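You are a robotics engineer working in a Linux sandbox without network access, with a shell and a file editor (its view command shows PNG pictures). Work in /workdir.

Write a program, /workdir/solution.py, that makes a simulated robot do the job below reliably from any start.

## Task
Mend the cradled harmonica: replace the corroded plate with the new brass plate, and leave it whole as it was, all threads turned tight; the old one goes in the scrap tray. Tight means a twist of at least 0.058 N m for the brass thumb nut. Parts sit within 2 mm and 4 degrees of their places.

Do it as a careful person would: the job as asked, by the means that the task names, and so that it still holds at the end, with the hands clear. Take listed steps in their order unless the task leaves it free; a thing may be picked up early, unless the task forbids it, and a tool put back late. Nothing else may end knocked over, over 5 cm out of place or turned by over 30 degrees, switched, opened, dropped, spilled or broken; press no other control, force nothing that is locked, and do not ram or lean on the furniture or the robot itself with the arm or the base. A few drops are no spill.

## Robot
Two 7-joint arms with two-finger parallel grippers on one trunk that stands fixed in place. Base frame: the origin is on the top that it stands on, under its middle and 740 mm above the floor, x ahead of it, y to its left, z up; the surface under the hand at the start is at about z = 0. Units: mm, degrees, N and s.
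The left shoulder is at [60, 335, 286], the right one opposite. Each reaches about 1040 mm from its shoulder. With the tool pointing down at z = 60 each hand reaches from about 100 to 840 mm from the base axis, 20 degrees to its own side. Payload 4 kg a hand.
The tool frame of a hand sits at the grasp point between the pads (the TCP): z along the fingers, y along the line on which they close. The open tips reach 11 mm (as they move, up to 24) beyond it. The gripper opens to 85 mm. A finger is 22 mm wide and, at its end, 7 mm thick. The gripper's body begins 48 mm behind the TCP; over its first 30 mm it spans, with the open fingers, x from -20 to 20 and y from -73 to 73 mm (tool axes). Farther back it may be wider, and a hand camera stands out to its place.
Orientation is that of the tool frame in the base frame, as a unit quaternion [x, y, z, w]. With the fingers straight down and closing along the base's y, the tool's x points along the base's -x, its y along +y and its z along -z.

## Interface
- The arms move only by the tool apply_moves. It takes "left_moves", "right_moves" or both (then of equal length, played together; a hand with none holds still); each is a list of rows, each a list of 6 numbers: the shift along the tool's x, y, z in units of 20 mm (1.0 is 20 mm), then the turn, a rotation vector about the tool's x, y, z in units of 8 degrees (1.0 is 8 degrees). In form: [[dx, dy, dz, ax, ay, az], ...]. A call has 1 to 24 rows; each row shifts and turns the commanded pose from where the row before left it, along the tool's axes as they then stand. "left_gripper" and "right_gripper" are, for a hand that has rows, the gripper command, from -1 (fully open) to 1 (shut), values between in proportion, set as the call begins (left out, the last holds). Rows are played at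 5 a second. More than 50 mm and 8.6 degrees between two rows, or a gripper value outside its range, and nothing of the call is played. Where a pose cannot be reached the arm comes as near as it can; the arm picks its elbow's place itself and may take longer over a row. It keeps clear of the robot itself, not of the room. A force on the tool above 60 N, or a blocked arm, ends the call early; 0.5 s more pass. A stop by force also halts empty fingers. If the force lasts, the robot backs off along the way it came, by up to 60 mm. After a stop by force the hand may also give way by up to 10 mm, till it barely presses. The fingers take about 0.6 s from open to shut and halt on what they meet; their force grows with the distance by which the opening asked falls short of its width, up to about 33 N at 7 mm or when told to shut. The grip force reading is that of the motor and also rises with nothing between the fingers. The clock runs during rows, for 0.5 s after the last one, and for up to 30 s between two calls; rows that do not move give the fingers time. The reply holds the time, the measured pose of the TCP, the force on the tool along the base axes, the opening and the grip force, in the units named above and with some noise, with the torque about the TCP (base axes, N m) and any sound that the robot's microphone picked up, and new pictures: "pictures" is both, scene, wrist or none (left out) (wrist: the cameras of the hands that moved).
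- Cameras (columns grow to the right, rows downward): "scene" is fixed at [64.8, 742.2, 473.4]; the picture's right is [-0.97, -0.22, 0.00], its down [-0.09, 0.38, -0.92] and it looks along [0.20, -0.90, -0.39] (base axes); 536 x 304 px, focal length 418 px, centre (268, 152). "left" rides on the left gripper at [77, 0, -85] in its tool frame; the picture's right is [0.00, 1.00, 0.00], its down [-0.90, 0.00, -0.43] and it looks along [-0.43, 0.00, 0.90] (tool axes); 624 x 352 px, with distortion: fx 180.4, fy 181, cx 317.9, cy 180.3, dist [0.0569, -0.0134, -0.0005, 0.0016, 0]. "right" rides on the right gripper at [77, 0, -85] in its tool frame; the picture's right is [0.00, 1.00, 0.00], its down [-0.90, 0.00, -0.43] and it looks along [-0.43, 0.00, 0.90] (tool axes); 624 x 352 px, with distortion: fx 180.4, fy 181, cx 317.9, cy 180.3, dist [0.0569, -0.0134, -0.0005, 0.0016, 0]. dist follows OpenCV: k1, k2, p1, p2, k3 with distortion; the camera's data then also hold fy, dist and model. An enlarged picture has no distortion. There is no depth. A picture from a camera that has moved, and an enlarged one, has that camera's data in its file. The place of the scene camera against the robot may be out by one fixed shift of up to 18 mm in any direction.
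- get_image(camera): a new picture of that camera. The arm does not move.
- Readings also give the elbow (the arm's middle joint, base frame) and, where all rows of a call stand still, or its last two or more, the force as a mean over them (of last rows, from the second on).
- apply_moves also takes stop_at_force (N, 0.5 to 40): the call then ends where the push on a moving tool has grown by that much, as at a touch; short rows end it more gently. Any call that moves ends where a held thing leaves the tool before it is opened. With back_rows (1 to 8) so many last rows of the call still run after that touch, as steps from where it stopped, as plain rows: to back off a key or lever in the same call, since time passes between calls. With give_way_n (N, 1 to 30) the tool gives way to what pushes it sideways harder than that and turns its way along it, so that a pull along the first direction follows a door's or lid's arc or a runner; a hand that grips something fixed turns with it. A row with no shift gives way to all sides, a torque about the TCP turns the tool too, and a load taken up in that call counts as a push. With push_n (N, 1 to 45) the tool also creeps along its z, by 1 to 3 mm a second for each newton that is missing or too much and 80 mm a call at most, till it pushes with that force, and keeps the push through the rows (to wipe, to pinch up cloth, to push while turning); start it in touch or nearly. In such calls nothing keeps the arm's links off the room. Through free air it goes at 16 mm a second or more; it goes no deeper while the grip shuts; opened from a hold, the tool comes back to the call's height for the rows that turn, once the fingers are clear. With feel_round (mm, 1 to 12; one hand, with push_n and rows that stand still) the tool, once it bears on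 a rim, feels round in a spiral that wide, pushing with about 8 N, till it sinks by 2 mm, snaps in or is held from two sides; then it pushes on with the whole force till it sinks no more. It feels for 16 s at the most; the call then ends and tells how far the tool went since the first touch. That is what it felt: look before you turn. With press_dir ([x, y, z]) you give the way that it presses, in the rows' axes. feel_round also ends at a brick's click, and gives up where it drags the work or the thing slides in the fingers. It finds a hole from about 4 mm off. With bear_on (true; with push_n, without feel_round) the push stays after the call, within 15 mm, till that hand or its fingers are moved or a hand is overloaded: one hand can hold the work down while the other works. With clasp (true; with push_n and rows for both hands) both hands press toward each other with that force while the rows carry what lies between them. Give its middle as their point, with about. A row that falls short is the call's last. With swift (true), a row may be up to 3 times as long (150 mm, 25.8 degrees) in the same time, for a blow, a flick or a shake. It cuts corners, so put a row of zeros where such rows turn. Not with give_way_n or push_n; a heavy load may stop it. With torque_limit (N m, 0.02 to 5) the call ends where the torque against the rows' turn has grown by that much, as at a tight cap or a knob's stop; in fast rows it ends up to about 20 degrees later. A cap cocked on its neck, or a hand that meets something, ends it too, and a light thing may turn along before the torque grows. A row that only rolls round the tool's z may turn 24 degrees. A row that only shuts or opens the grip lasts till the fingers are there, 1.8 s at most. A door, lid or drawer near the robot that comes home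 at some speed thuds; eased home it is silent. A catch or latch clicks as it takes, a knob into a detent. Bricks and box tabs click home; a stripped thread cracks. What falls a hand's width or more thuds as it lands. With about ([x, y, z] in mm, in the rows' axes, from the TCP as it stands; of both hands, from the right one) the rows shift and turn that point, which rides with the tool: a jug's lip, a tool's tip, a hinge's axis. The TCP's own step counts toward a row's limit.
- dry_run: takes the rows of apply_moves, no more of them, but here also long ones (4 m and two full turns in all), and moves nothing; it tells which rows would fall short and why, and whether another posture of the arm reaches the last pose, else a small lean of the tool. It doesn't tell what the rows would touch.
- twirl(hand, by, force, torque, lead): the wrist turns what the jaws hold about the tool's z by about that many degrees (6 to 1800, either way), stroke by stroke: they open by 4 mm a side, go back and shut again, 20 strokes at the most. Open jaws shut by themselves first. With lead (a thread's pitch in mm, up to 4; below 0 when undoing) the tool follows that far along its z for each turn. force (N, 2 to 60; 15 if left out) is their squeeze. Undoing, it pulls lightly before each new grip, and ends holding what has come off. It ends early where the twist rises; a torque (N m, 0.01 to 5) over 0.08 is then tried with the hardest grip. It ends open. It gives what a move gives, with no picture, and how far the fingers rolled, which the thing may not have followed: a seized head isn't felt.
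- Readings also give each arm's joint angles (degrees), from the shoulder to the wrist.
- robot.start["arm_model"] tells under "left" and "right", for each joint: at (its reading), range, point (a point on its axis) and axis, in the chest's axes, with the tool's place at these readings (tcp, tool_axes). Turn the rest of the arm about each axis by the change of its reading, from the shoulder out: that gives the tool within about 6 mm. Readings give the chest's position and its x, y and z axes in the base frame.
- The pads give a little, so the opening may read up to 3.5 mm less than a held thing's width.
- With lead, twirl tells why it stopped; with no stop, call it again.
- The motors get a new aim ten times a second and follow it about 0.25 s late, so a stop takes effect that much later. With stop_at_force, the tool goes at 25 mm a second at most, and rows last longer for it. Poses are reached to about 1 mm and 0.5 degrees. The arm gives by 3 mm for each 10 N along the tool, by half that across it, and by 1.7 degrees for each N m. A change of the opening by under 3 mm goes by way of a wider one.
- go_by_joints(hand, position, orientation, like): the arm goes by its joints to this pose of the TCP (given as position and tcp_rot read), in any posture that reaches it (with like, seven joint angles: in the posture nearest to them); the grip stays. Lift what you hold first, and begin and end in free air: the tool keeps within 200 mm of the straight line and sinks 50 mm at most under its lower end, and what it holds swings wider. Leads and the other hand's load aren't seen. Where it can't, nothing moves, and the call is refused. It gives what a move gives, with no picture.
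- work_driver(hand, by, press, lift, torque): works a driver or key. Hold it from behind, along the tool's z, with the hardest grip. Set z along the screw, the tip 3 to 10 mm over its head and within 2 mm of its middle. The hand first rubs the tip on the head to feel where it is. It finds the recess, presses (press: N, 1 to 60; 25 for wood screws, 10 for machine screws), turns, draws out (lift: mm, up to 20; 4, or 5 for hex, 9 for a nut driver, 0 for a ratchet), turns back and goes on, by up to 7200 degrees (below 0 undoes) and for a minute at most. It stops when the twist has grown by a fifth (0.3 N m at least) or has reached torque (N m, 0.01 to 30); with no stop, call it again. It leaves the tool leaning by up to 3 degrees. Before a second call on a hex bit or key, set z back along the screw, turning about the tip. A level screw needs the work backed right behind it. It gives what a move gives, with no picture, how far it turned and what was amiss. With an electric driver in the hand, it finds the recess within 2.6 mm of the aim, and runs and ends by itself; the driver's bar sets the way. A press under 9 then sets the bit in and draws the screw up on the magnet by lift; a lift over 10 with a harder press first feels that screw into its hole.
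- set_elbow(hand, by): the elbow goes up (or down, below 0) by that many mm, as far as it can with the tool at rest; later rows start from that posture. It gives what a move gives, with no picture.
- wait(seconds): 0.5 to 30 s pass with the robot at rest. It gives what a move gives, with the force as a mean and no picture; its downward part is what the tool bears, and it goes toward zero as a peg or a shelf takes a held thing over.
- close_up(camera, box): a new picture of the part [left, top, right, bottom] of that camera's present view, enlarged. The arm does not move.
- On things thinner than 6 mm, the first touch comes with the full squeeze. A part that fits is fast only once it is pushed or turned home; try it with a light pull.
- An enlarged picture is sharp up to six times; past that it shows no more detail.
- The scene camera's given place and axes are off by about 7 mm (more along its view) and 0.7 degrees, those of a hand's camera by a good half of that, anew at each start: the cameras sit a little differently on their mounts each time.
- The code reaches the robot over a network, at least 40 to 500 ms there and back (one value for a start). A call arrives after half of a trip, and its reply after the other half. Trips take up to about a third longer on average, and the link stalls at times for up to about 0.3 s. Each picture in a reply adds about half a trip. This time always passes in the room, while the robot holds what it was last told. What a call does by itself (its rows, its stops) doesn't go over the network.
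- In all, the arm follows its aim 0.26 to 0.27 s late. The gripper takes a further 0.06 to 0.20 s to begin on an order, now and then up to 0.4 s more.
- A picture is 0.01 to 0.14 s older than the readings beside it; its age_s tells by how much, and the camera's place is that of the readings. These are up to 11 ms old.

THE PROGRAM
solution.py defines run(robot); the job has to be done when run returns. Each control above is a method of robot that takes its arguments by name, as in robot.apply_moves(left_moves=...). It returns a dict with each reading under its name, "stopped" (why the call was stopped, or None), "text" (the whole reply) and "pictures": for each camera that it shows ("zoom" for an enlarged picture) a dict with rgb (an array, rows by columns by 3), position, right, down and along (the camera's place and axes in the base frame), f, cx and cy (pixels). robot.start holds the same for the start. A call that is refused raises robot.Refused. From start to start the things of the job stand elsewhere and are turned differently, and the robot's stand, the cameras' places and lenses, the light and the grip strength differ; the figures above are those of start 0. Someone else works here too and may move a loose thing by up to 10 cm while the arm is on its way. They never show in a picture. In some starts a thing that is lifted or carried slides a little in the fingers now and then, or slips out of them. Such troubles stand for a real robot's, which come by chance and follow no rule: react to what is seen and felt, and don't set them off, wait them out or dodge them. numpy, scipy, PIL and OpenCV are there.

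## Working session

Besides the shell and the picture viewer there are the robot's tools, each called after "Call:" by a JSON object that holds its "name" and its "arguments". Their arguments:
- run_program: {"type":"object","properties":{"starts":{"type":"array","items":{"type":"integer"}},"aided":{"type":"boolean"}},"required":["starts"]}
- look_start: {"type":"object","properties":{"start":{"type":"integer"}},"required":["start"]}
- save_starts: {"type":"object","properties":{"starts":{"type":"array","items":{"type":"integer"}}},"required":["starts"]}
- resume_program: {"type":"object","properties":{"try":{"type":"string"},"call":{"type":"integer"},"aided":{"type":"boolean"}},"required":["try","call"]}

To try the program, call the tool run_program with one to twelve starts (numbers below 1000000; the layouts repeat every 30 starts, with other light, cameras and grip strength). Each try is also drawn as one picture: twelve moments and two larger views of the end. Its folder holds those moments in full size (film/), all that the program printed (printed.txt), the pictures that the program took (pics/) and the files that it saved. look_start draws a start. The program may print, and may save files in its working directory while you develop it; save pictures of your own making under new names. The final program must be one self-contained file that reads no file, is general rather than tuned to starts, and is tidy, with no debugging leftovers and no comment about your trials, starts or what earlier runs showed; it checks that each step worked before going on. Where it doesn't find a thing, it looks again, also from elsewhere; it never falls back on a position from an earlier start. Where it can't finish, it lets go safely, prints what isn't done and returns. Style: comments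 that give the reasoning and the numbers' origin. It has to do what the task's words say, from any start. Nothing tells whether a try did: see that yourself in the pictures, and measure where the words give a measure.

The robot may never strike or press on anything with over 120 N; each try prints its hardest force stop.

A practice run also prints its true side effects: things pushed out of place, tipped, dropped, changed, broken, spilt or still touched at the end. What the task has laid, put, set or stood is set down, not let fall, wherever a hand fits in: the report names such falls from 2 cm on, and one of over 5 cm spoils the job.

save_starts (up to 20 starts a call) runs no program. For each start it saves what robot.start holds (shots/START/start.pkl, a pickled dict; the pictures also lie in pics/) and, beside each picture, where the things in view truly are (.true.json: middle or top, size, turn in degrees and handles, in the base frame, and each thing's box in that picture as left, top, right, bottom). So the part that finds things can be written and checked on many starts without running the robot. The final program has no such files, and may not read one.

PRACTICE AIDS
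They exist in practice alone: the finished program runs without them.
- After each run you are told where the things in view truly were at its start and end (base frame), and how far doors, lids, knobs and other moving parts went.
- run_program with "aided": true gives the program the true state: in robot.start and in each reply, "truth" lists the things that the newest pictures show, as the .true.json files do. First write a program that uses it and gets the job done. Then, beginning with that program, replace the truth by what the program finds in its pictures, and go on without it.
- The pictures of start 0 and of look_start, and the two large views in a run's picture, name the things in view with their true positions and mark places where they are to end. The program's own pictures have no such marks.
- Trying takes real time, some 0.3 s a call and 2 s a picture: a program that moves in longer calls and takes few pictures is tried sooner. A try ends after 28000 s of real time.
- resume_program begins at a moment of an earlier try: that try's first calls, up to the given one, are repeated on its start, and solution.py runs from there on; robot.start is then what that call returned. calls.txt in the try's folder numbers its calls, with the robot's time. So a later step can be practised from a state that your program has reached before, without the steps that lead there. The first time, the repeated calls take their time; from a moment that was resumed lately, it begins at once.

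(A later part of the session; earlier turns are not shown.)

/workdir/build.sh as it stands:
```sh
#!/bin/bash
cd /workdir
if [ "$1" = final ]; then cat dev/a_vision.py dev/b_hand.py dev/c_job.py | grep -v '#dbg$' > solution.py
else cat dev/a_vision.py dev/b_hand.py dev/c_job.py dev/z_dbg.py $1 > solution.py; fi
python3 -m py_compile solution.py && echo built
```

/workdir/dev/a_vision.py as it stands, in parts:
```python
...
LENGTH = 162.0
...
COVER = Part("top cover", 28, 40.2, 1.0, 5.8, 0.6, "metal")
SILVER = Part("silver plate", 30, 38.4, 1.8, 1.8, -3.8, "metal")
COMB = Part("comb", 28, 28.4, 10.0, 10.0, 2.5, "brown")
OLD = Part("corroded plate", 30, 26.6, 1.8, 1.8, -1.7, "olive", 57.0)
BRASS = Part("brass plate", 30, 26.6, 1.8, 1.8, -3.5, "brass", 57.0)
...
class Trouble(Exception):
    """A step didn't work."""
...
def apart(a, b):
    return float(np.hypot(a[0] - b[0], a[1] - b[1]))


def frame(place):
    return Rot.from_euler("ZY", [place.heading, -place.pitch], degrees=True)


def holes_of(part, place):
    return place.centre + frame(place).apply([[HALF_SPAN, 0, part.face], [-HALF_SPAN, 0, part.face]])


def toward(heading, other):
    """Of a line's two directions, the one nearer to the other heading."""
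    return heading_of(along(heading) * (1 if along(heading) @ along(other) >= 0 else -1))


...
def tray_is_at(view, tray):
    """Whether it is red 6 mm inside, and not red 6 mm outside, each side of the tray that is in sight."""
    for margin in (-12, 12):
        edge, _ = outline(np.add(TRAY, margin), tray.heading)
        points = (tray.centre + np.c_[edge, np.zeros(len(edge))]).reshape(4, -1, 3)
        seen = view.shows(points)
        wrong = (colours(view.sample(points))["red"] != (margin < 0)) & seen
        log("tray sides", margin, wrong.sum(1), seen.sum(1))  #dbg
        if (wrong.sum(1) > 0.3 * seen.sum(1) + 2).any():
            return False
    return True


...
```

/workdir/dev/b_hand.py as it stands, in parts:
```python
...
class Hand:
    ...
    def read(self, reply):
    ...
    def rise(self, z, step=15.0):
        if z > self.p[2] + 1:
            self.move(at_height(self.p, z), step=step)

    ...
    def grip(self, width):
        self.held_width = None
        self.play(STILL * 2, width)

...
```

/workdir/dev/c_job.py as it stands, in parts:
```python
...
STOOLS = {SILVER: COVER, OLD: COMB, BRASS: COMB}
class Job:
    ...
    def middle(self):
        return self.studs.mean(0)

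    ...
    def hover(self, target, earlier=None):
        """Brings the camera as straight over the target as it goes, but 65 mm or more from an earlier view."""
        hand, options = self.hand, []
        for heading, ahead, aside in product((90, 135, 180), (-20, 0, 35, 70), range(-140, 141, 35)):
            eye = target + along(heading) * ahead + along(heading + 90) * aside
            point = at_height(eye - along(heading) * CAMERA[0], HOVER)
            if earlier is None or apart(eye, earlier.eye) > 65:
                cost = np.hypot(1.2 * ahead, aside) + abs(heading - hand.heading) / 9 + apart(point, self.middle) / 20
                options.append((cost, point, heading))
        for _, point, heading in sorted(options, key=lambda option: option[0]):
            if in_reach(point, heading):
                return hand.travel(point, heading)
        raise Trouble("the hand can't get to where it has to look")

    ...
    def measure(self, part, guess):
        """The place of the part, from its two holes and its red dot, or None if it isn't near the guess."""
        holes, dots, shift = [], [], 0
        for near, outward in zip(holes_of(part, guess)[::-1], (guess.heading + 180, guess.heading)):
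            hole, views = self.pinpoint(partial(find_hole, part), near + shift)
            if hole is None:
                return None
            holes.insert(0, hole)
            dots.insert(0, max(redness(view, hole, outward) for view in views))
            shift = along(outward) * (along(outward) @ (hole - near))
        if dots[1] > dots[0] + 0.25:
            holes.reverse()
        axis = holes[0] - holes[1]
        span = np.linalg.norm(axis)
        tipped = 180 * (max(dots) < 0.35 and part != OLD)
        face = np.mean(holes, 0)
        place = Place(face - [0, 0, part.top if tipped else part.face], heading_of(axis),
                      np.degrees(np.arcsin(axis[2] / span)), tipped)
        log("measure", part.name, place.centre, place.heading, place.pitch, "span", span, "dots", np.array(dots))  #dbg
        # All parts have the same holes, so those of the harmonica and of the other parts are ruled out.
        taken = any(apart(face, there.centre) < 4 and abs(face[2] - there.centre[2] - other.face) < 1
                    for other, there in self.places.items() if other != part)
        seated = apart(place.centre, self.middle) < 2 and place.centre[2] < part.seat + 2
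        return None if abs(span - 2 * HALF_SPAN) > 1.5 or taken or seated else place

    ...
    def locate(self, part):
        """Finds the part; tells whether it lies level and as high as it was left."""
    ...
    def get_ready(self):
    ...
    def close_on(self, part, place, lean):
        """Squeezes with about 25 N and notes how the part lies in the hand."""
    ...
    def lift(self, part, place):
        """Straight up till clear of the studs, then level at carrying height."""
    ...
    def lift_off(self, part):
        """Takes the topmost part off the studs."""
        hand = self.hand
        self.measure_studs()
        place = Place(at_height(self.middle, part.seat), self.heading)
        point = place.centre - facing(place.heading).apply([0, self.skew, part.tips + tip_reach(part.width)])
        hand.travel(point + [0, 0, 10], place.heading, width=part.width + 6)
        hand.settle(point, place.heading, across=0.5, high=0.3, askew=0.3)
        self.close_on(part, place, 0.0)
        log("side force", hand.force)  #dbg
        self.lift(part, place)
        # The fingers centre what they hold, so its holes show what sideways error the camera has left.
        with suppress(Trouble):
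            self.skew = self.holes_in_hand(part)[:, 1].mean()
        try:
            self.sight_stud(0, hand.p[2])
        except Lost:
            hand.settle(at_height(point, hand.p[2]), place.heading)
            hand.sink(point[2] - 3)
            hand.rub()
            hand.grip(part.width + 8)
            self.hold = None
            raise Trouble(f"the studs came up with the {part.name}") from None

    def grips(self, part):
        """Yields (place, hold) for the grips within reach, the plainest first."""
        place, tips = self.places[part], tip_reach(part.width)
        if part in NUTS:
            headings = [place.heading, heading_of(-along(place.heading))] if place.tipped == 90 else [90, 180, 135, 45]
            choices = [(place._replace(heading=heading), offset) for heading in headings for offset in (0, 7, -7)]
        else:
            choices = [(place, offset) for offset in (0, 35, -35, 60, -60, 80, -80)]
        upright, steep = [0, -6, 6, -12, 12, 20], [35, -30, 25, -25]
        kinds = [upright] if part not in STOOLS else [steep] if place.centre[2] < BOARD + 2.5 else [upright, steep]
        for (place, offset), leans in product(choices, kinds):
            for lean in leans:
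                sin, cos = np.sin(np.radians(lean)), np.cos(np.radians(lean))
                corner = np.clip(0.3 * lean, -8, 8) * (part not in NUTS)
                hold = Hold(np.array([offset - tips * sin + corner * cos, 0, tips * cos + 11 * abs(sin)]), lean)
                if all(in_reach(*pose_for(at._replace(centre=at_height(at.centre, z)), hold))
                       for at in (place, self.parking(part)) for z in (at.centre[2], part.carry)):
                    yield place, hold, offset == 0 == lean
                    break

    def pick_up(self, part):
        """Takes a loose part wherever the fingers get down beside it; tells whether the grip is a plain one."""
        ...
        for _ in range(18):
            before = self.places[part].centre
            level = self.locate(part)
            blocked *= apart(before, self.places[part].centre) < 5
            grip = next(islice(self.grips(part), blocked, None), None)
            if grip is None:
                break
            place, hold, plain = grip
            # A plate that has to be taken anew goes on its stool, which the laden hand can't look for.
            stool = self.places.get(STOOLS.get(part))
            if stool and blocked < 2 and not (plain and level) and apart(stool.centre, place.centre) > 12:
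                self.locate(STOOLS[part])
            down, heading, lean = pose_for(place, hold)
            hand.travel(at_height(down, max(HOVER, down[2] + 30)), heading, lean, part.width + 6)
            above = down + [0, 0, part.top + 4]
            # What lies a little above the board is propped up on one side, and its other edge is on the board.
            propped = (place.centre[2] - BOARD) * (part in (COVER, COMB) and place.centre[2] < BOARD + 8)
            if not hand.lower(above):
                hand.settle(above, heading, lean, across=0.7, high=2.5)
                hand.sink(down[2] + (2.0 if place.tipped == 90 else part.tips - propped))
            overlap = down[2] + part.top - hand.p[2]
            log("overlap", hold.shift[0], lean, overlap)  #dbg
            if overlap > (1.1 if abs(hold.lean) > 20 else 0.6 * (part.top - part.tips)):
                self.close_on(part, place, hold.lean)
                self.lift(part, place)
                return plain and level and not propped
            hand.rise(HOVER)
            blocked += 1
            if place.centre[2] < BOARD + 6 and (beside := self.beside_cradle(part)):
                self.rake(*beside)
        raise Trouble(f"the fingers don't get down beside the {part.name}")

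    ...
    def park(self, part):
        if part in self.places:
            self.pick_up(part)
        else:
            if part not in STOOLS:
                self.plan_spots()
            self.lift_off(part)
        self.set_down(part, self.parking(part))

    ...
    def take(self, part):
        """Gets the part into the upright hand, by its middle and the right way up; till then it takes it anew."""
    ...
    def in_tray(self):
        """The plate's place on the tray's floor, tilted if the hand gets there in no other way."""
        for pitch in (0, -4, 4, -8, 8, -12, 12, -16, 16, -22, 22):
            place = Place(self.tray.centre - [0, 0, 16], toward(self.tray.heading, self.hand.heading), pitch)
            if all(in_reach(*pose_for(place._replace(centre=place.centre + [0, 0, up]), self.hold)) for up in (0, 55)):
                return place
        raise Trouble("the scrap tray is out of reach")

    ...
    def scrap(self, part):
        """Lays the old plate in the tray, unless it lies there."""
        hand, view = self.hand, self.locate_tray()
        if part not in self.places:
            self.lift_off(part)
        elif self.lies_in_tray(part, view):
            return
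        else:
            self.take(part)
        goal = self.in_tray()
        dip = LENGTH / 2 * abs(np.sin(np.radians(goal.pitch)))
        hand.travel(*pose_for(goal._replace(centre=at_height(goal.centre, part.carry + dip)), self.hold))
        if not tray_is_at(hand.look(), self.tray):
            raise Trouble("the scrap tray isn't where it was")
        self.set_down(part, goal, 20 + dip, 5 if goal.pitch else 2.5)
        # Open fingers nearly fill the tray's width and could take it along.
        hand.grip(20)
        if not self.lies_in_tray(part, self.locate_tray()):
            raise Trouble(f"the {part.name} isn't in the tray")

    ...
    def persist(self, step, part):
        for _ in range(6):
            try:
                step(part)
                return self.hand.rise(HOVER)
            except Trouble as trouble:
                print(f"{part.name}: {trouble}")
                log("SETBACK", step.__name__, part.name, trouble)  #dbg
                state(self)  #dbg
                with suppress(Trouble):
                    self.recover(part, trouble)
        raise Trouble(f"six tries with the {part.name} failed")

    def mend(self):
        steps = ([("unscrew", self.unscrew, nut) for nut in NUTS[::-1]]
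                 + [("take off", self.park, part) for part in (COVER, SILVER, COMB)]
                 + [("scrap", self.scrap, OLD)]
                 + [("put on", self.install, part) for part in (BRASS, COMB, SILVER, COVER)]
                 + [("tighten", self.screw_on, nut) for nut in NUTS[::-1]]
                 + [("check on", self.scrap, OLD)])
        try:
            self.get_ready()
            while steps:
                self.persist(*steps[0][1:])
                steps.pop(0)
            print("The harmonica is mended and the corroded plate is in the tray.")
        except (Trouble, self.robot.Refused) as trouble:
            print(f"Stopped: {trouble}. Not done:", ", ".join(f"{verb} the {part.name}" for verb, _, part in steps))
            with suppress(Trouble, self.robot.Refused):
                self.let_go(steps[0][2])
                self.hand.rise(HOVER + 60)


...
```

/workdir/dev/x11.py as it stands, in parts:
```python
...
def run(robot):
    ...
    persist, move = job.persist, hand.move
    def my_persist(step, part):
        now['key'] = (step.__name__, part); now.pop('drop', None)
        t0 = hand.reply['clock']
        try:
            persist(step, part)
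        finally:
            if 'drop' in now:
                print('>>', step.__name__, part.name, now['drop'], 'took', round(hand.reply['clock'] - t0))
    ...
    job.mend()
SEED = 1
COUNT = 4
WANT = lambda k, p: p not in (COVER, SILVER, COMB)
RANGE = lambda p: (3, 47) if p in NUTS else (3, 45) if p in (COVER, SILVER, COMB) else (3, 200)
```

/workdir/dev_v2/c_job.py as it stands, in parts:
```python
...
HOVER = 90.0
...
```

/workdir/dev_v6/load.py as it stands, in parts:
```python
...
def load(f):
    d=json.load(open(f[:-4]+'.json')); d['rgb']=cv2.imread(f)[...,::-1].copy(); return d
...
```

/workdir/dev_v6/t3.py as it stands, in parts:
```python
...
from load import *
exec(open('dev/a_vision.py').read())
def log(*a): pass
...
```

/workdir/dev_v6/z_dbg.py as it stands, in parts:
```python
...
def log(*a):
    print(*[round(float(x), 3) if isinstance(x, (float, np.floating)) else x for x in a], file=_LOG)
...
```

View /workdir/runs/052_start3/film.png

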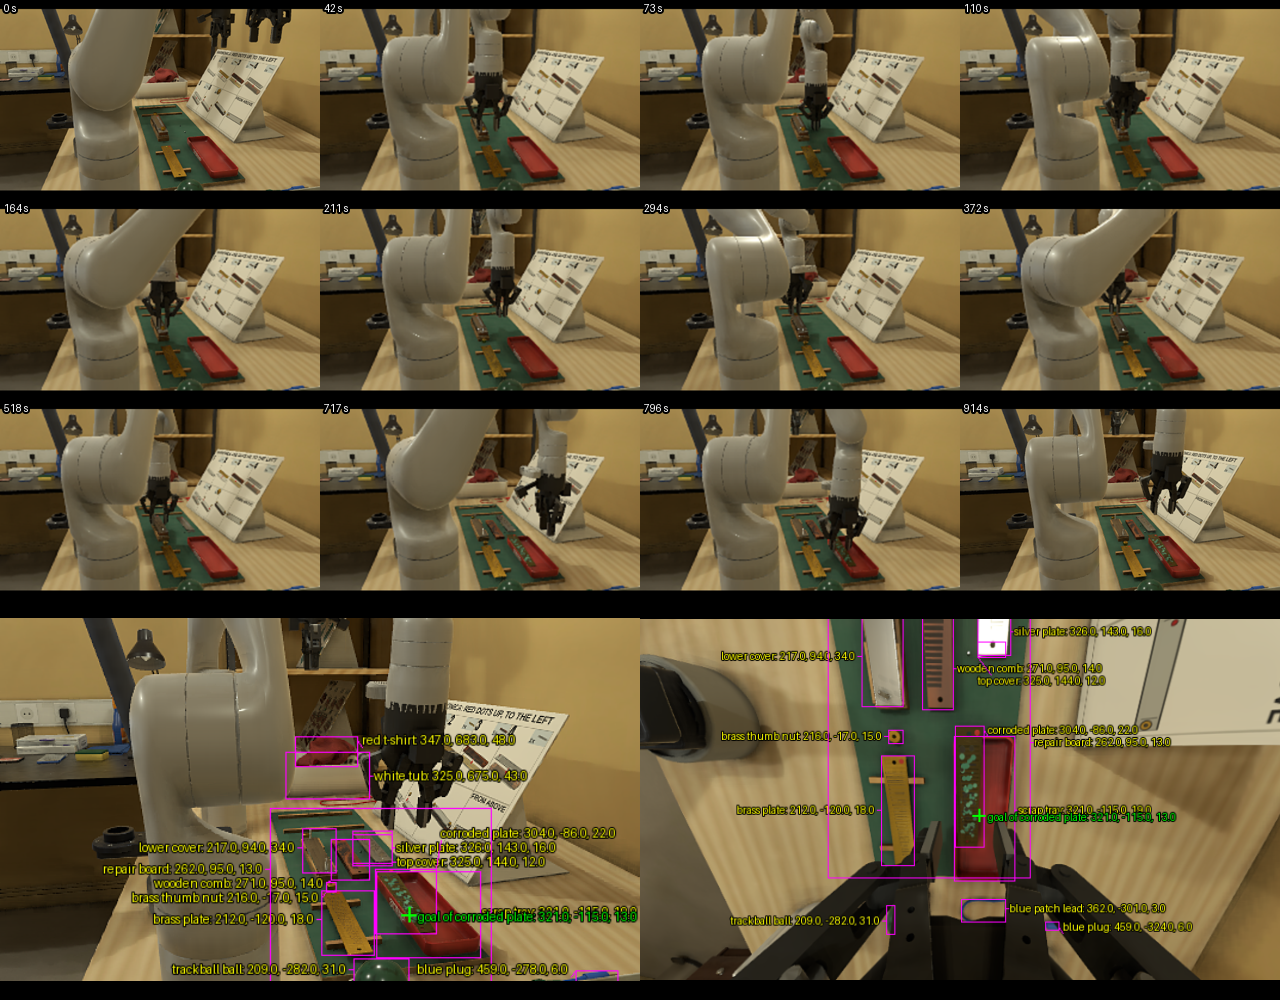

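```bash
cd /workdir && python3 - <<'E'
import re
for l in open('runs/052_start13/log.txt'):
    m=re.search(r'#(\d+) t(\d+).* p \[([^\]]*)\] h(\S+) F \[([^\]]*)\]',l)
    if m:
        p=list(map(float,m[3].split())); f=list(map(float,m[5].split()))
        if p[0]>405: print(m[1],p,m[4],f)
E
python3 - <<'E'
import json,glob
for s in (0,5,13,19):
    for x in json.load(open(glob.glob(f'/workdir/shots/{s}/**/*scene*.true.json',recursive=True)[0])):
        if isinstance(x,dict) and ('leaflet' in x['name'] or 'board' in x['name']): print(s,{k:v for k,v in x.items() if k!='box'})
E
```

```text
2 [467.9, -275.8, 309.6] 180.0 [-0.2, 0.1, 0.0]
332 [415.9, -191.7, 88.9] 180.0 [0.3, 0.2, 0.2]
334 [416.3, -121.3, 90.1] 180.0 [-0.6, -0.8, -0.3]
336 [415.6, -44.1, 91.9] 180.0 [1.0, -0.7, 0.1]
338 [414.9, 25.8, 90.7] 180.0 [1.4, 0.4, -0.3]
378 [416.6, 79.8, 89.8] 180.0 [-0.1, 0.2, 0.4]
380 [414.4, 10.2, 91.7] 180.0 [-0.8, 0.4, -0.1]
386 [442.4, 25.2, 89.1] 180.0 [0.3, 0.1, 0.3]
388 [450.9, 90.7, 89.3] 180.0 [0.0, -0.8, -0.6]
390 [441.0, 165.4, 90.8] 180.0 [1.4, -0.2, -0.2]
392 [448.9, 96.1, 91.1] 180.0 [-0.4, -0.9, 0.1]
394 [451.5, 5.7, 89.4] 180.0 [0.5, 0.0, 0.7]
396 [427.6, 12.8, 89.6] 134.9 [-0.9, 0.1, 0.7]
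398 [428.3, 109.8, 89.2] 134.9 [-0.5, -0.3, 0.3]
414 [408.0, -21.4, 90.0] 89.8 [0.1, -0.3, 0.9]
422 [444.1, -56.8, 90.4] 90.0 [0.1, -0.1, -0.3]
426 [443.4, 88.9, 91.4] 90.2 [0.1, -0.2, -0.7]
437 [445.8, 31.0, 88.2] 180.0 [0.0, -1.5, -0.5]
439 [449.7, -51.1, 89.1] 180.0 [0.0, -0.7, -0.8]
441 [441.9, 165.4, 89.5] 180.0 [-0.2, -1.0, -0.2]
443 [447.6, 95.0, 90.0] 180.0 [-0.5, 0.0, 0.1]
445 [439.0, -6.7, 88.3] 180.0 [0.2, 0.3, 0.0]
457 [439.2, 15.6, 90.3] 180.0 [-0.1, -0.5, -0.6]
459 [449.6, 90.9, 90.3] 180.0 [-0.8, 0.4, 0.7]
461 [435.7, 165.7, 91.0] 180.0 [-1.0, -0.5, 1.0]
463 [449.9, 95.0, 88.4] 180.0 [0.9, 0.2, -0.4]
465 [438.8, 56.0, 90.1] 180.0 [-0.5, 0.6, 0.0]
479 [445.8, 6.9, 90.8] 180.0 [0.2, -0.3, -0.3]
481 [427.6, 15.6, 91.2] 135.0 [-0.1, -0.2, -0.6]
483 [415.5, 111.5, 91.4] 135.0 [-0.6, -0.2, -0.2]
485 [476.0, 161.6, 90.5] 135.1 [-0.3, 0.5, -0.1]
491 [427.1, -6.4, 90.7] 135.1 [0.0, -0.4, 0.0]
505 [444.4, -57.7, 90.3] 90.0 [0.0, -0.1, -0.3]
509 [442.3, 88.0, 90.1] 90.0 [-0.5, 0.1, -0.2]
533 [442.6, -58.7, 90.0] 90.1 [-0.2, 0.1, 0.8]
540 [408.0, 91.8, 235.3] 180.0 [-0.2, -0.1, 0.5]
542 [447.6, 6.0, 88.6] 180.0 [0.1, -0.1, 1.0]
544 [428.4, 15.9, 89.2] 134.8 [0.8, 0.5, 1.2]
546 [420.6, 111.3, 90.4] 135.0 [0.1, 0.6, 0.3]
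550 [425.0, -16.8, 89.3] 135.0 [0.0, -0.7, 0.2]
552 [425.4, -98.0, 91.0] 135.0 [0.4, 0.0, -0.5]
565 [447.5, 12.8, 89.8] 179.9 [0.6, 0.4, 0.7]
567 [449.8, 90.3, 89.0] 180.2 [-0.5, -0.7, -0.2]
569 [443.7, 164.7, 90.1] 180.2 [-0.7, 0.2, 0.2]
571 [444.8, 164.9, 91.6] 89.5 [0.4, 0.0, -1.3]
576 [444.1, -57.6, 89.0] 89.9 [0.5, 0.0, 0.4]
580 [441.5, 89.7, 89.2] 89.9 [0.1, -1.2, -1.1]
587 [443.5, 49.5, 89.5] 180.3 [-0.3, 0.3, 0.8]
589 [445.0, 65.3, 89.4] 180.0 [-0.3, -0.6, 1.0]
591 [448.9, -47.4, 89.5] 180.0 [0.1, -0.9, -0.3]
593 [405.1, -165.6, 234.8] 180.0 [0.5, 0.0, 0.5]
595 [449.5, 19.5, 88.9] 179.9 [0.1, 1.0, 0.4]
597 [448.9, 89.9, 90.0] 179.9 [-0.1, 0.3, 0.8]
599 [449.2, 165.6, 89.4] 179.9 [-0.4, 0.1, -0.6]
601 [448.9, 95.4, 89.7] 179.9 [0.4, 0.5, 0.4]
603 [407.9, 91.6, 234.5] 179.9 [-0.3, -0.1, 0.2]
605 [446.8, 38.9, 90.5] 179.9 [0.7, 0.3, -0.7]
607 [445.3, 1.3, 90.4] 179.9 [-0.3, 0.1, -0.8]
609 [448.5, 58.7, 89.3] 179.9 [0.1, 0.1, 0.1]
611 [450.0, 59.0, 90.1] 90.2 [-0.7, 0.0, 0.2]
623 [441.0, 27.9, 91.0] 180.1 [-0.1, -0.6, -1.1]
625 [449.0, 89.8, 90.3] 180.1 [-0.6, -0.7, 0.7]
627 [441.4, 164.9, 89.6] 180.1 [-0.8, 0.0, 0.1]
629 [449.9, 95.8, 89.6] 180.0 [0.2, 0.1, -0.4]
631 [445.0, 49.7, 91.1] 180.1 [-0.1, 0.0, 0.2]
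633 [441.4, -10.6, 90.2] 180.1 [1.0, -0.1, 0.5]
637 [444.1, 17.9, 89.4] 180.1 [0.0, -0.8, 0.0]
639 [451.4, 88.8, 91.3] 180.1 [0.0, 0.2, 0.8]
641 [440.1, 166.5, 90.5] 180.1 [0.1, -0.6, 0.4]
643 [449.7, 96.0, 91.0] 180.1 [-0.2, -0.5, -0.5]
645 [445.9, 64.1, 90.9] 180.1 [-0.5, -0.5, 0.9]
647 [447.6, -46.4, 89.0] 179.5 [0.1, 0.2, -0.4]
651 [451.0, 19.7, 88.6] 180.1 [0.1, 0.0, 0.0]
653 [452.2, 89.7, 90.4] 180.1 [0.0, 0.5, -0.2]
655 [448.8, 165.4, 89.4] 179.7 [-1.1, -0.1, -0.1]
657 [448.0, 94.8, 90.4] 179.7 [-0.7, -0.5, 0.4]
659 [408.0, 92.4, 235.8] 180.2 [-0.1, 0.3, 0.0]
661 [446.5, 7.1, 89.0] 180.1 [-0.4, 0.0, -0.3]
663 [428.4, 13.6, 89.1] 134.9 [0.1, -0.1, 0.8]
665 [422.2, 110.8, 91.0] 135.0 [-0.7, -0.2, -0.5]
669 [422.5, -16.3, 90.4] 134.9 [0.3, 0.5, 0.5]
671 [425.8, 5.6, 90.7] 135.0 [0.4, 0.5, 0.3]
684 [441.2, 29.7, 90.1] 180.2 [-0.1, 0.7, 0.3]
686 [449.3, -50.7, 90.0] 180.2 [1.3, 0.2, 0.4]
688 [439.3, 166.9, 88.7] 179.7 [-0.5, 0.1, -0.7]
690 [448.5, 94.5, 89.1] 179.7 [0.3, -0.7, 0.6]
692 [449.0, 96.4, 90.4] 90.8 [-0.7, 0.3, 0.2]
757 [427.9, -34.9, 88.0] 135.1 [-1.7, 1.0, -0.1]
766 [408.7, 91.2, 235.0] 180.1 [-0.2, 0.2, -0.7]
793 [423.1, -33.0, 90.4] 135.0 [0.3, -0.1, 0.2]
934 [445.6, -57.5, 90.5] 89.8 [0.1, -0.2, 0.6]
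941 [408.2, 91.7, 235.2] 180.3 [0.0, -0.1, 0.5]
943 [452.3, 35.2, 89.4] 180.3 [-0.5, -0.6, -1.3]
945 [447.2, 6.6, 90.4] 179.8 [-0.6, -0.3, 0.6]
947 [429.1, 16.3, 90.3] 134.9 [-0.3, 0.3, -0.1]
949 [425.1, 111.8, 89.4] 135.0 [-0.3, -0.4, 0.0]
953 [426.9, -0.4, 89.7] 135.0 [-1.4, -0.2, -0.3]
961 [409.8, -21.1, 90.9] 90.0 [0.1, -0.6, -0.3]
972 [442.2, 15.6, 89.2] 180.2 [-0.3, -1.1, 0.4]
974 [451.2, 90.4, 90.4] 180.2 [-0.5, 0.4, -1.5]
976 [440.7, 166.4, 89.3] 180.2 [0.4, 0.3, -0.5]
978 [452.6, 96.3, 90.3] 179.7 [-0.6, 0.0, -0.4]
984 [429.3, -50.7, 90.9] 135.0 [-0.1, -0.7, 0.1]
988 [452.2, 3.5, 89.3] 180.0 [-0.1, 0.1, 0.1]
990 [415.4, 55.1, 90.3] 180.0 [-0.3, 0.8, 0.5]
992 [453.4, 165.9, 88.5] 180.0 [0.9, -0.9, -0.4]
994 [452.0, 94.9, 90.3] 180.0 [0.1, 0.4, 0.0]
996 [451.8, 35.3, 88.6] 180.0 [0.1, -0.8, 0.6]
998 [452.0, -13.3, 89.9] 180.0 [0.5, 1.0, -0.1]
1000 [452.1, -13.0, 91.4] 89.9 [0.1, 0.1, 0.9]
1014 [408.7, 90.9, 236.8] 180.0 [-0.3, -0.7, -0.4]
1016 [451.5, 36.7, 89.9] 180.0 [-0.1, -0.7, -0.5]
1018 [448.2, 8.2, 91.6] 180.0 [-0.9, 0.6, 0.1]
1020 [428.5, 15.3, 89.9] 134.9 [0.5, 0.7, -0.8]
1022 [424.0, 110.5, 88.6] 135.0 [-0.2, -0.8, 0.2]
1024 [478.3, 160.6, 89.6] 135.0 [-1.2, 0.7, 1.5]
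1026 [427.5, 0.3, 89.7] 135.0 [0.5, 0.4, -0.4]
1034 [410.2, -22.4, 89.9] 90.2 [0.1, 0.0, -0.3]
1045 [443.1, 14.6, 89.0] 179.9 [-0.8, 0.0, -0.8]
1047 [451.8, 90.4, 90.9] 179.9 [0.3, -0.1, -0.2]
1049 [441.2, 165.7, 90.4] 179.9 [-0.6, -0.5, 0.2]
1051 [452.7, 95.2, 90.4] 179.8 [-0.4, 0.3, 0.3]
1055 [451.2, 4.1, 88.7] 179.9 [0.2, 0.7, -0.2]
1059 [448.3, 48.2, 89.7] 180.3 [0.3, -0.7, -0.1]
1061 [450.7, 4.6, 89.7] 179.9 [0.3, -0.2, -0.2]
1063 [451.1, 57.9, 91.0] 179.9 [0.0, -0.3, -0.4]
1065 [452.2, 56.9, 91.1] 89.7 [-0.2, 0.5, -0.1]
1072 [445.0, -58.4, 89.5] 89.6 [-0.4, 0.0, 0.3]
1079 [410.1, 93.1, 234.0] 179.8 [1.9, 0.6, -0.4]
1081 [452.2, 36.3, 90.6] 180.2 [-0.4, -0.4, -0.1]
1083 [447.2, 8.6, 90.0] 180.2 [-0.2, -0.1, 0.3]
1085 [429.6, 15.0, 89.3] 134.7 [0.2, 0.5, 0.7]
1087 [424.8, 111.0, 89.6] 134.8 [-0.8, 0.3, -0.2]
1091 [425.8, -5.9, 91.0] 135.2 [-0.4, -0.3, -0.1]
1104 [443.9, 15.6, 89.2] 179.9 [-0.1, -0.5, 0.3]
1106 [452.4, 90.9, 90.9] 179.9 [0.2, 0.2, 0.4]
1108 [441.9, 166.8, 90.7] 179.9 [0.1, -0.4, 1.9]
1110 [451.9, 96.7, 91.3] 179.9 [-0.4, -0.7, -0.1]
1112 [450.9, 2.6, 90.0] 179.9 [-0.4, 1.2, -0.5]
1120 [451.9, 4.6, 88.1] 179.9 [0.4, 0.1, -0.7]
1122 [416.1, 57.1, 91.7] 179.9 [0.8, -0.5, 0.3]
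1124 [453.5, 164.9, 91.3] 179.9 [-1.0, -0.6, 0.1]
1128 [429.6, -19.1, 89.2] 135.2 [0.2, 0.2, -0.3]
1130 [425.3, 4.4, 89.7] 135.1 [0.5, 0.7, 0.0]
1138 [445.4, -56.9, 91.3] 89.8 [0.8, -1.1, 0.9]
1145 [409.6, 92.2, 236.7] 180.0 [-0.8, 0.6, -0.7]
1147 [450.4, 34.5, 88.6] 179.9 [0.6, -0.6, -0.4]
1149 [447.6, 7.1, 89.2] 179.9 [-0.5, 0.9, -0.1]
1151 [429.5, 16.3, 90.1] 134.8 [-0.7, 0.4, 0.2]
1153 [425.3, 110.8, 89.3] 135.0 [-0.1, 0.3, -0.8]
1157 [428.8, -1.8, 88.9] 134.9 [0.0, 0.5, 0.0]
1176 [420.5, -39.5, 90.0] 135.0 [-0.2, -0.1, -0.7]
1178 [478.1, 15.3, 88.7] 135.0 [-0.3, 0.3, 0.0]
1180 [418.1, 112.0, 90.7] 135.0 [-0.4, -0.7, 0.0]
1182 [478.6, 160.2, 89.8] 135.0 [-0.9, 0.5, 0.3]
1184 [429.3, -52.0, 90.2] 135.0 [0.7, -0.1, 0.0]
1188 [442.5, 23.7, 89.4] 179.8 [-0.3, -0.5, 0.3]
1190 [452.4, 89.2, 88.3] 179.8 [-1.0, 0.5, -0.5]
1192 [442.5, 165.5, 90.2] 179.8 [0.3, 0.7, 0.1]
1194 [453.7, 95.4, 91.6] 179.8 [0.2, -1.3, 0.7]
1196 [449.5, 46.6, 90.6] 180.3 [-0.8, 0.4, 0.2]
1198 [454.1, 61.0, 89.3] 180.3 [0.1, -0.1, 0.7]
1200 [453.2, 60.2, 89.8] 89.4 [0.0, -0.9, 0.3]
1207 [444.9, -57.6, 89.4] 90.2 [0.5, -0.5, -0.6]
1214 [409.6, 92.5, 233.9] 179.8 [-0.3, 1.0, 1.1]
1216 [451.9, 34.9, 89.8] 179.8 [-0.4, 0.0, 0.2]
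1218 [447.6, 8.4, 90.1] 179.8 [-0.3, 0.6, -0.7]
1220 [429.1, 15.1, 91.1] 135.2 [-0.2, 0.2, -0.2]
1222 [424.7, 110.7, 90.0] 135.3 [1.0, -0.1, 0.1]
1224 [478.3, 161.0, 91.8] 135.3 [-0.1, 0.6, 0.3]
1226 [427.6, -2.6, 90.4] 135.2 [0.3, 0.6, -0.2]
1245 [431.6, -16.5, 89.6] 135.0 [-0.3, -0.5, 0.2]
1247 [428.6, -50.7, 90.9] 135.0 [-0.3, -1.0, -0.3]
1251 [451.7, 35.7, 89.0] 179.9 [0.6, -0.6, -0.3]
1253 [452.1, 1.1, 89.4] 179.9 [0.6, -0.5, -0.8]
1255 [450.0, 57.8, 88.5] 180.0 [-0.2, -0.2, 0.4]
1257 [450.1, 57.6, 89.7] 179.9 [-0.1, 0.4, 0.3]
1258 [450.4, 57.4, 89.3] 90.1 [-0.6, -0.2, 0.9]
1265 [445.9, -57.3, 89.7] 89.8 [0.2, -0.4, 0.3]
1272 [406.9, 89.8, 234.3] 180.0 [-0.1, 0.2, -0.6]
1274 [449.6, 38.4, 88.9] 180.0 [0.7, -0.1, 0.3]
1276 [449.5, 6.8, 90.4] 179.9 [0.0, -0.3, -0.7]
1278 [429.3, 15.0, 90.7] 135.0 [0.0, -0.3, 0.6]
1280 [422.8, 111.1, 88.6] 135.1 [-0.5, 0.2, 0.2]
1282 [479.1, 161.9, 89.7] 135.1 [-1.6, 0.6, 0.4]
1284 [424.8, -6.0, 90.7] 135.0 [-1.1, -0.2, -0.6]
1292 [409.4, -22.1, 91.4] 90.0 [-1.0, -0.2, -0.2]
1303 [441.5, 13.2, 88.9] 180.0 [0.2, -0.2, 0.8]
1305 [453.2, 89.4, 89.2] 180.0 [0.0, 0.1, 0.0]
1307 [441.9, 166.2, 90.3] 180.1 [-0.1, 0.2, -0.5]
1309 [453.3, 97.2, 90.6] 180.0 [-0.1, 0.0, -1.1]
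1311 [450.7, 2.7, 90.8] 180.0 [-0.1, 0.2, -0.2]
1319 [448.8, 47.0, 88.7] 180.1 [-0.3, 0.8, -0.4]
1321 [451.2, 3.4, 90.2] 180.0 [0.4, -0.2, 0.2]
1323 [451.2, 60.7, 90.3] 180.1 [-0.6, -0.4, 0.9]
1325 [452.4, 60.1, 150.0] 180.1 [-0.1, 0.3, 0.6]
```

```bash
cd /workdir && python3 - <<'E'
p='dev/c_job.py'; s=open(p).read()
def rep(a,b):
    global s
    assert s.count(a)==1, a
    s=s.replace(a,b)
rep('''                cost = np.hypot(1.2 * ahead, aside) + abs(heading - hand.heading) / 9 + apart(point, self.middle) / 20
''','''                cost = np.hypot(1.2 * ahead, aside) + abs(heading - hand.heading) / 9 + apart(point, self.middle) / 20
                # The leaflet stands right behind the board.
                cost += 2 * max(point[0] - self.middle[0] - 160, 0)
''')
rep('''        taken = any(apart(face, there.centre) < 4 and abs(face[2] - there.centre[2] - other.face) < 1
                    for other, there in self.places.items() if other != part)
''','''        taken = any(apart(face, there.centre) < 4 and face[2] < there.centre[2] + (other.face + other.top + part.face) / 2
                    for other, there in self.places.items() if other != part)
''')
rep('''            choices = [(place, offset) for offset in (0, 35, -35, 60, -60, 80, -80)]
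''','''            # The raised end of a leaning part is the likeliest to stand free.
            offsets = (0, 60, 85, 35, -35, -60, -85) if abs(place.pitch) > 3 else (0, 35, -35, 60, -60, 83, -83)
            choices = [(place, offset * np.copysign(1, place.pitch)) for offset in offsets]
''')
rep('''            # A plate that has to be taken anew goes on its stool, which the laden hand can't look for.
            stool = self.places.get(STOOLS.get(part))
            if stool and blocked < 2 and not (plain and level) and apart(stool.centre, place.centre) > 12:
                self.locate(STOOLS[part])
''','''            # A plate that has to be taken anew goes on its stool, which the laden hand can't look for.
            if part in (SILVER, BRASS) and blocked < 2 and not (plain and level):
                if not hides(place, holes_of(STOOLS[part], self.places[STOOLS[part]])):
                    self.locate(STOOLS[part])
''')
rep('''                self.close_on(part, place, hold.lean)
                self.lift(part, place)
                return plain and level and not propped
            hand.rise(HOVER)
''','''                with suppress(Trouble):
                    self.close_on(part, place, hold.lean)
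                if self.hold:
                    self.lift(part, place)
                    return plain and level and not propped
                hand.grip(part.width + 6)
            hand.rise(HOVER)
''')
rep('''            return
        else:
            self.take(part)
        goal = self.in_tray()''','''            return
        else:
            self.pick_up(part)
        goal = self.in_tray()''')
rep('''        try:
            self.get_ready()
            while steps:
                self.persist(*steps[0][1:])
                steps.pop(0)
''','''        try:
            self.get_ready()
            while steps:
                # Once the old plate is off, the rest doesn't depend on it, and the last step comes back to it.
                verb, step, part = steps[0]
                if not self.persist(step, part) and not (verb == "scrap" and OLD in self.places):
                    raise Trouble(f"six tries with the {part.name} failed")
                steps.pop(0)
''')
rep('''                step(part)
                return self.hand.rise(HOVER)
''','''                step(part)
                self.hand.rise(HOVER)
                return True
''')
rep('''        raise Trouble(f"six tries with the {part.name} failed")

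    def mend''','''        return False

    def mend''')
open(p,'w').write(s)
p='dev/a_vision.py'; s=open(p).read()
rep('''def toward(heading, other):''','''def hides(place, points):
    """Whether a long part at this place lies over one of the points, or within about 12 mm of it."""
    return (np.abs(frame(place).inv().apply(points - place.centre))[:, :2] < [LENGTH / 2 + 12, 27]).all(1).any()


def toward(heading, other):''')
open(p,'w').write(s)
s=open('dev/x11.py').read()
rep("            persist(step, part)\n","            return persist(step, part)\n")
rep("WANT = lambda k, p: p not in (COVER, SILVER, COMB)","WANT = lambda k, p: p in (OLD, BRASS)")
rep("(3, 200)","(30, 205)")
open('dev/x11.py','w').write(s)
E
grep -n "def scrap" -A22 dev/c_job.py
```

```text
563:    def scrap(self, part):
564-        """Lays the old plate in the tray, unless it lies there."""
565-        hand, view = self.hand, self.locate_tray()
566-        if part not in self.places:
567-            self.lift_off(part)
568-        elif self.lies_in_tray(part, view):
569-            return
570-        else:
571-            self.pick_up(part)
572-        goal = self.in_tray()
573-        dip = LENGTH / 2 * abs(np.sin(np.radians(goal.pitch)))
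574-        hand.travel(*pose_for(goal._replace(centre=at_height(goal.centre, part.carry + dip)), self.hold))
575-        if not tray_is_at(hand.look(), self.tray):
576-            raise Trouble("the scrap tray isn't where it was")
577-        self.set_down(part, goal, 20 + dip, 5 if goal.pitch else 2.5)
578-        # Open fingers nearly fill the tray's width and could take it along.
579-        hand.grip(20)
580-        if not self.lies_in_tray(part, self.locate_tray()):
581-            raise Trouble(f"the {part.name} isn't in the tray")
582-
583-    def holes_in_hand(self, part):
584-        """The held part's holes in the tool's axes. Their distance shows whether it has tilted."""
585-        hand = self.hand
```

```bash
cd /workdir && python3 - <<'E'
s=open('dev/x11.py').read()
s=s.replace("        now['key'] = (step.__name__, part); now.pop('drop', None)\n","        now['key'] = (step.__name__, part); now.pop('drop', None)\n        if now['key'] == END or hand.reply['clock'] > LIMIT: raise Trouble('END')\n")
s+="END = ('install', SILVER)\nLIMIT = 1800\n"
s=s.replace("SEED = 1","SEED = 2").replace("(30, 205)","(90, 200)")
open('dev/x11.py','w').write(s)
E
./build.sh dev/x11.py; nproc
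```

```text
built
2
```

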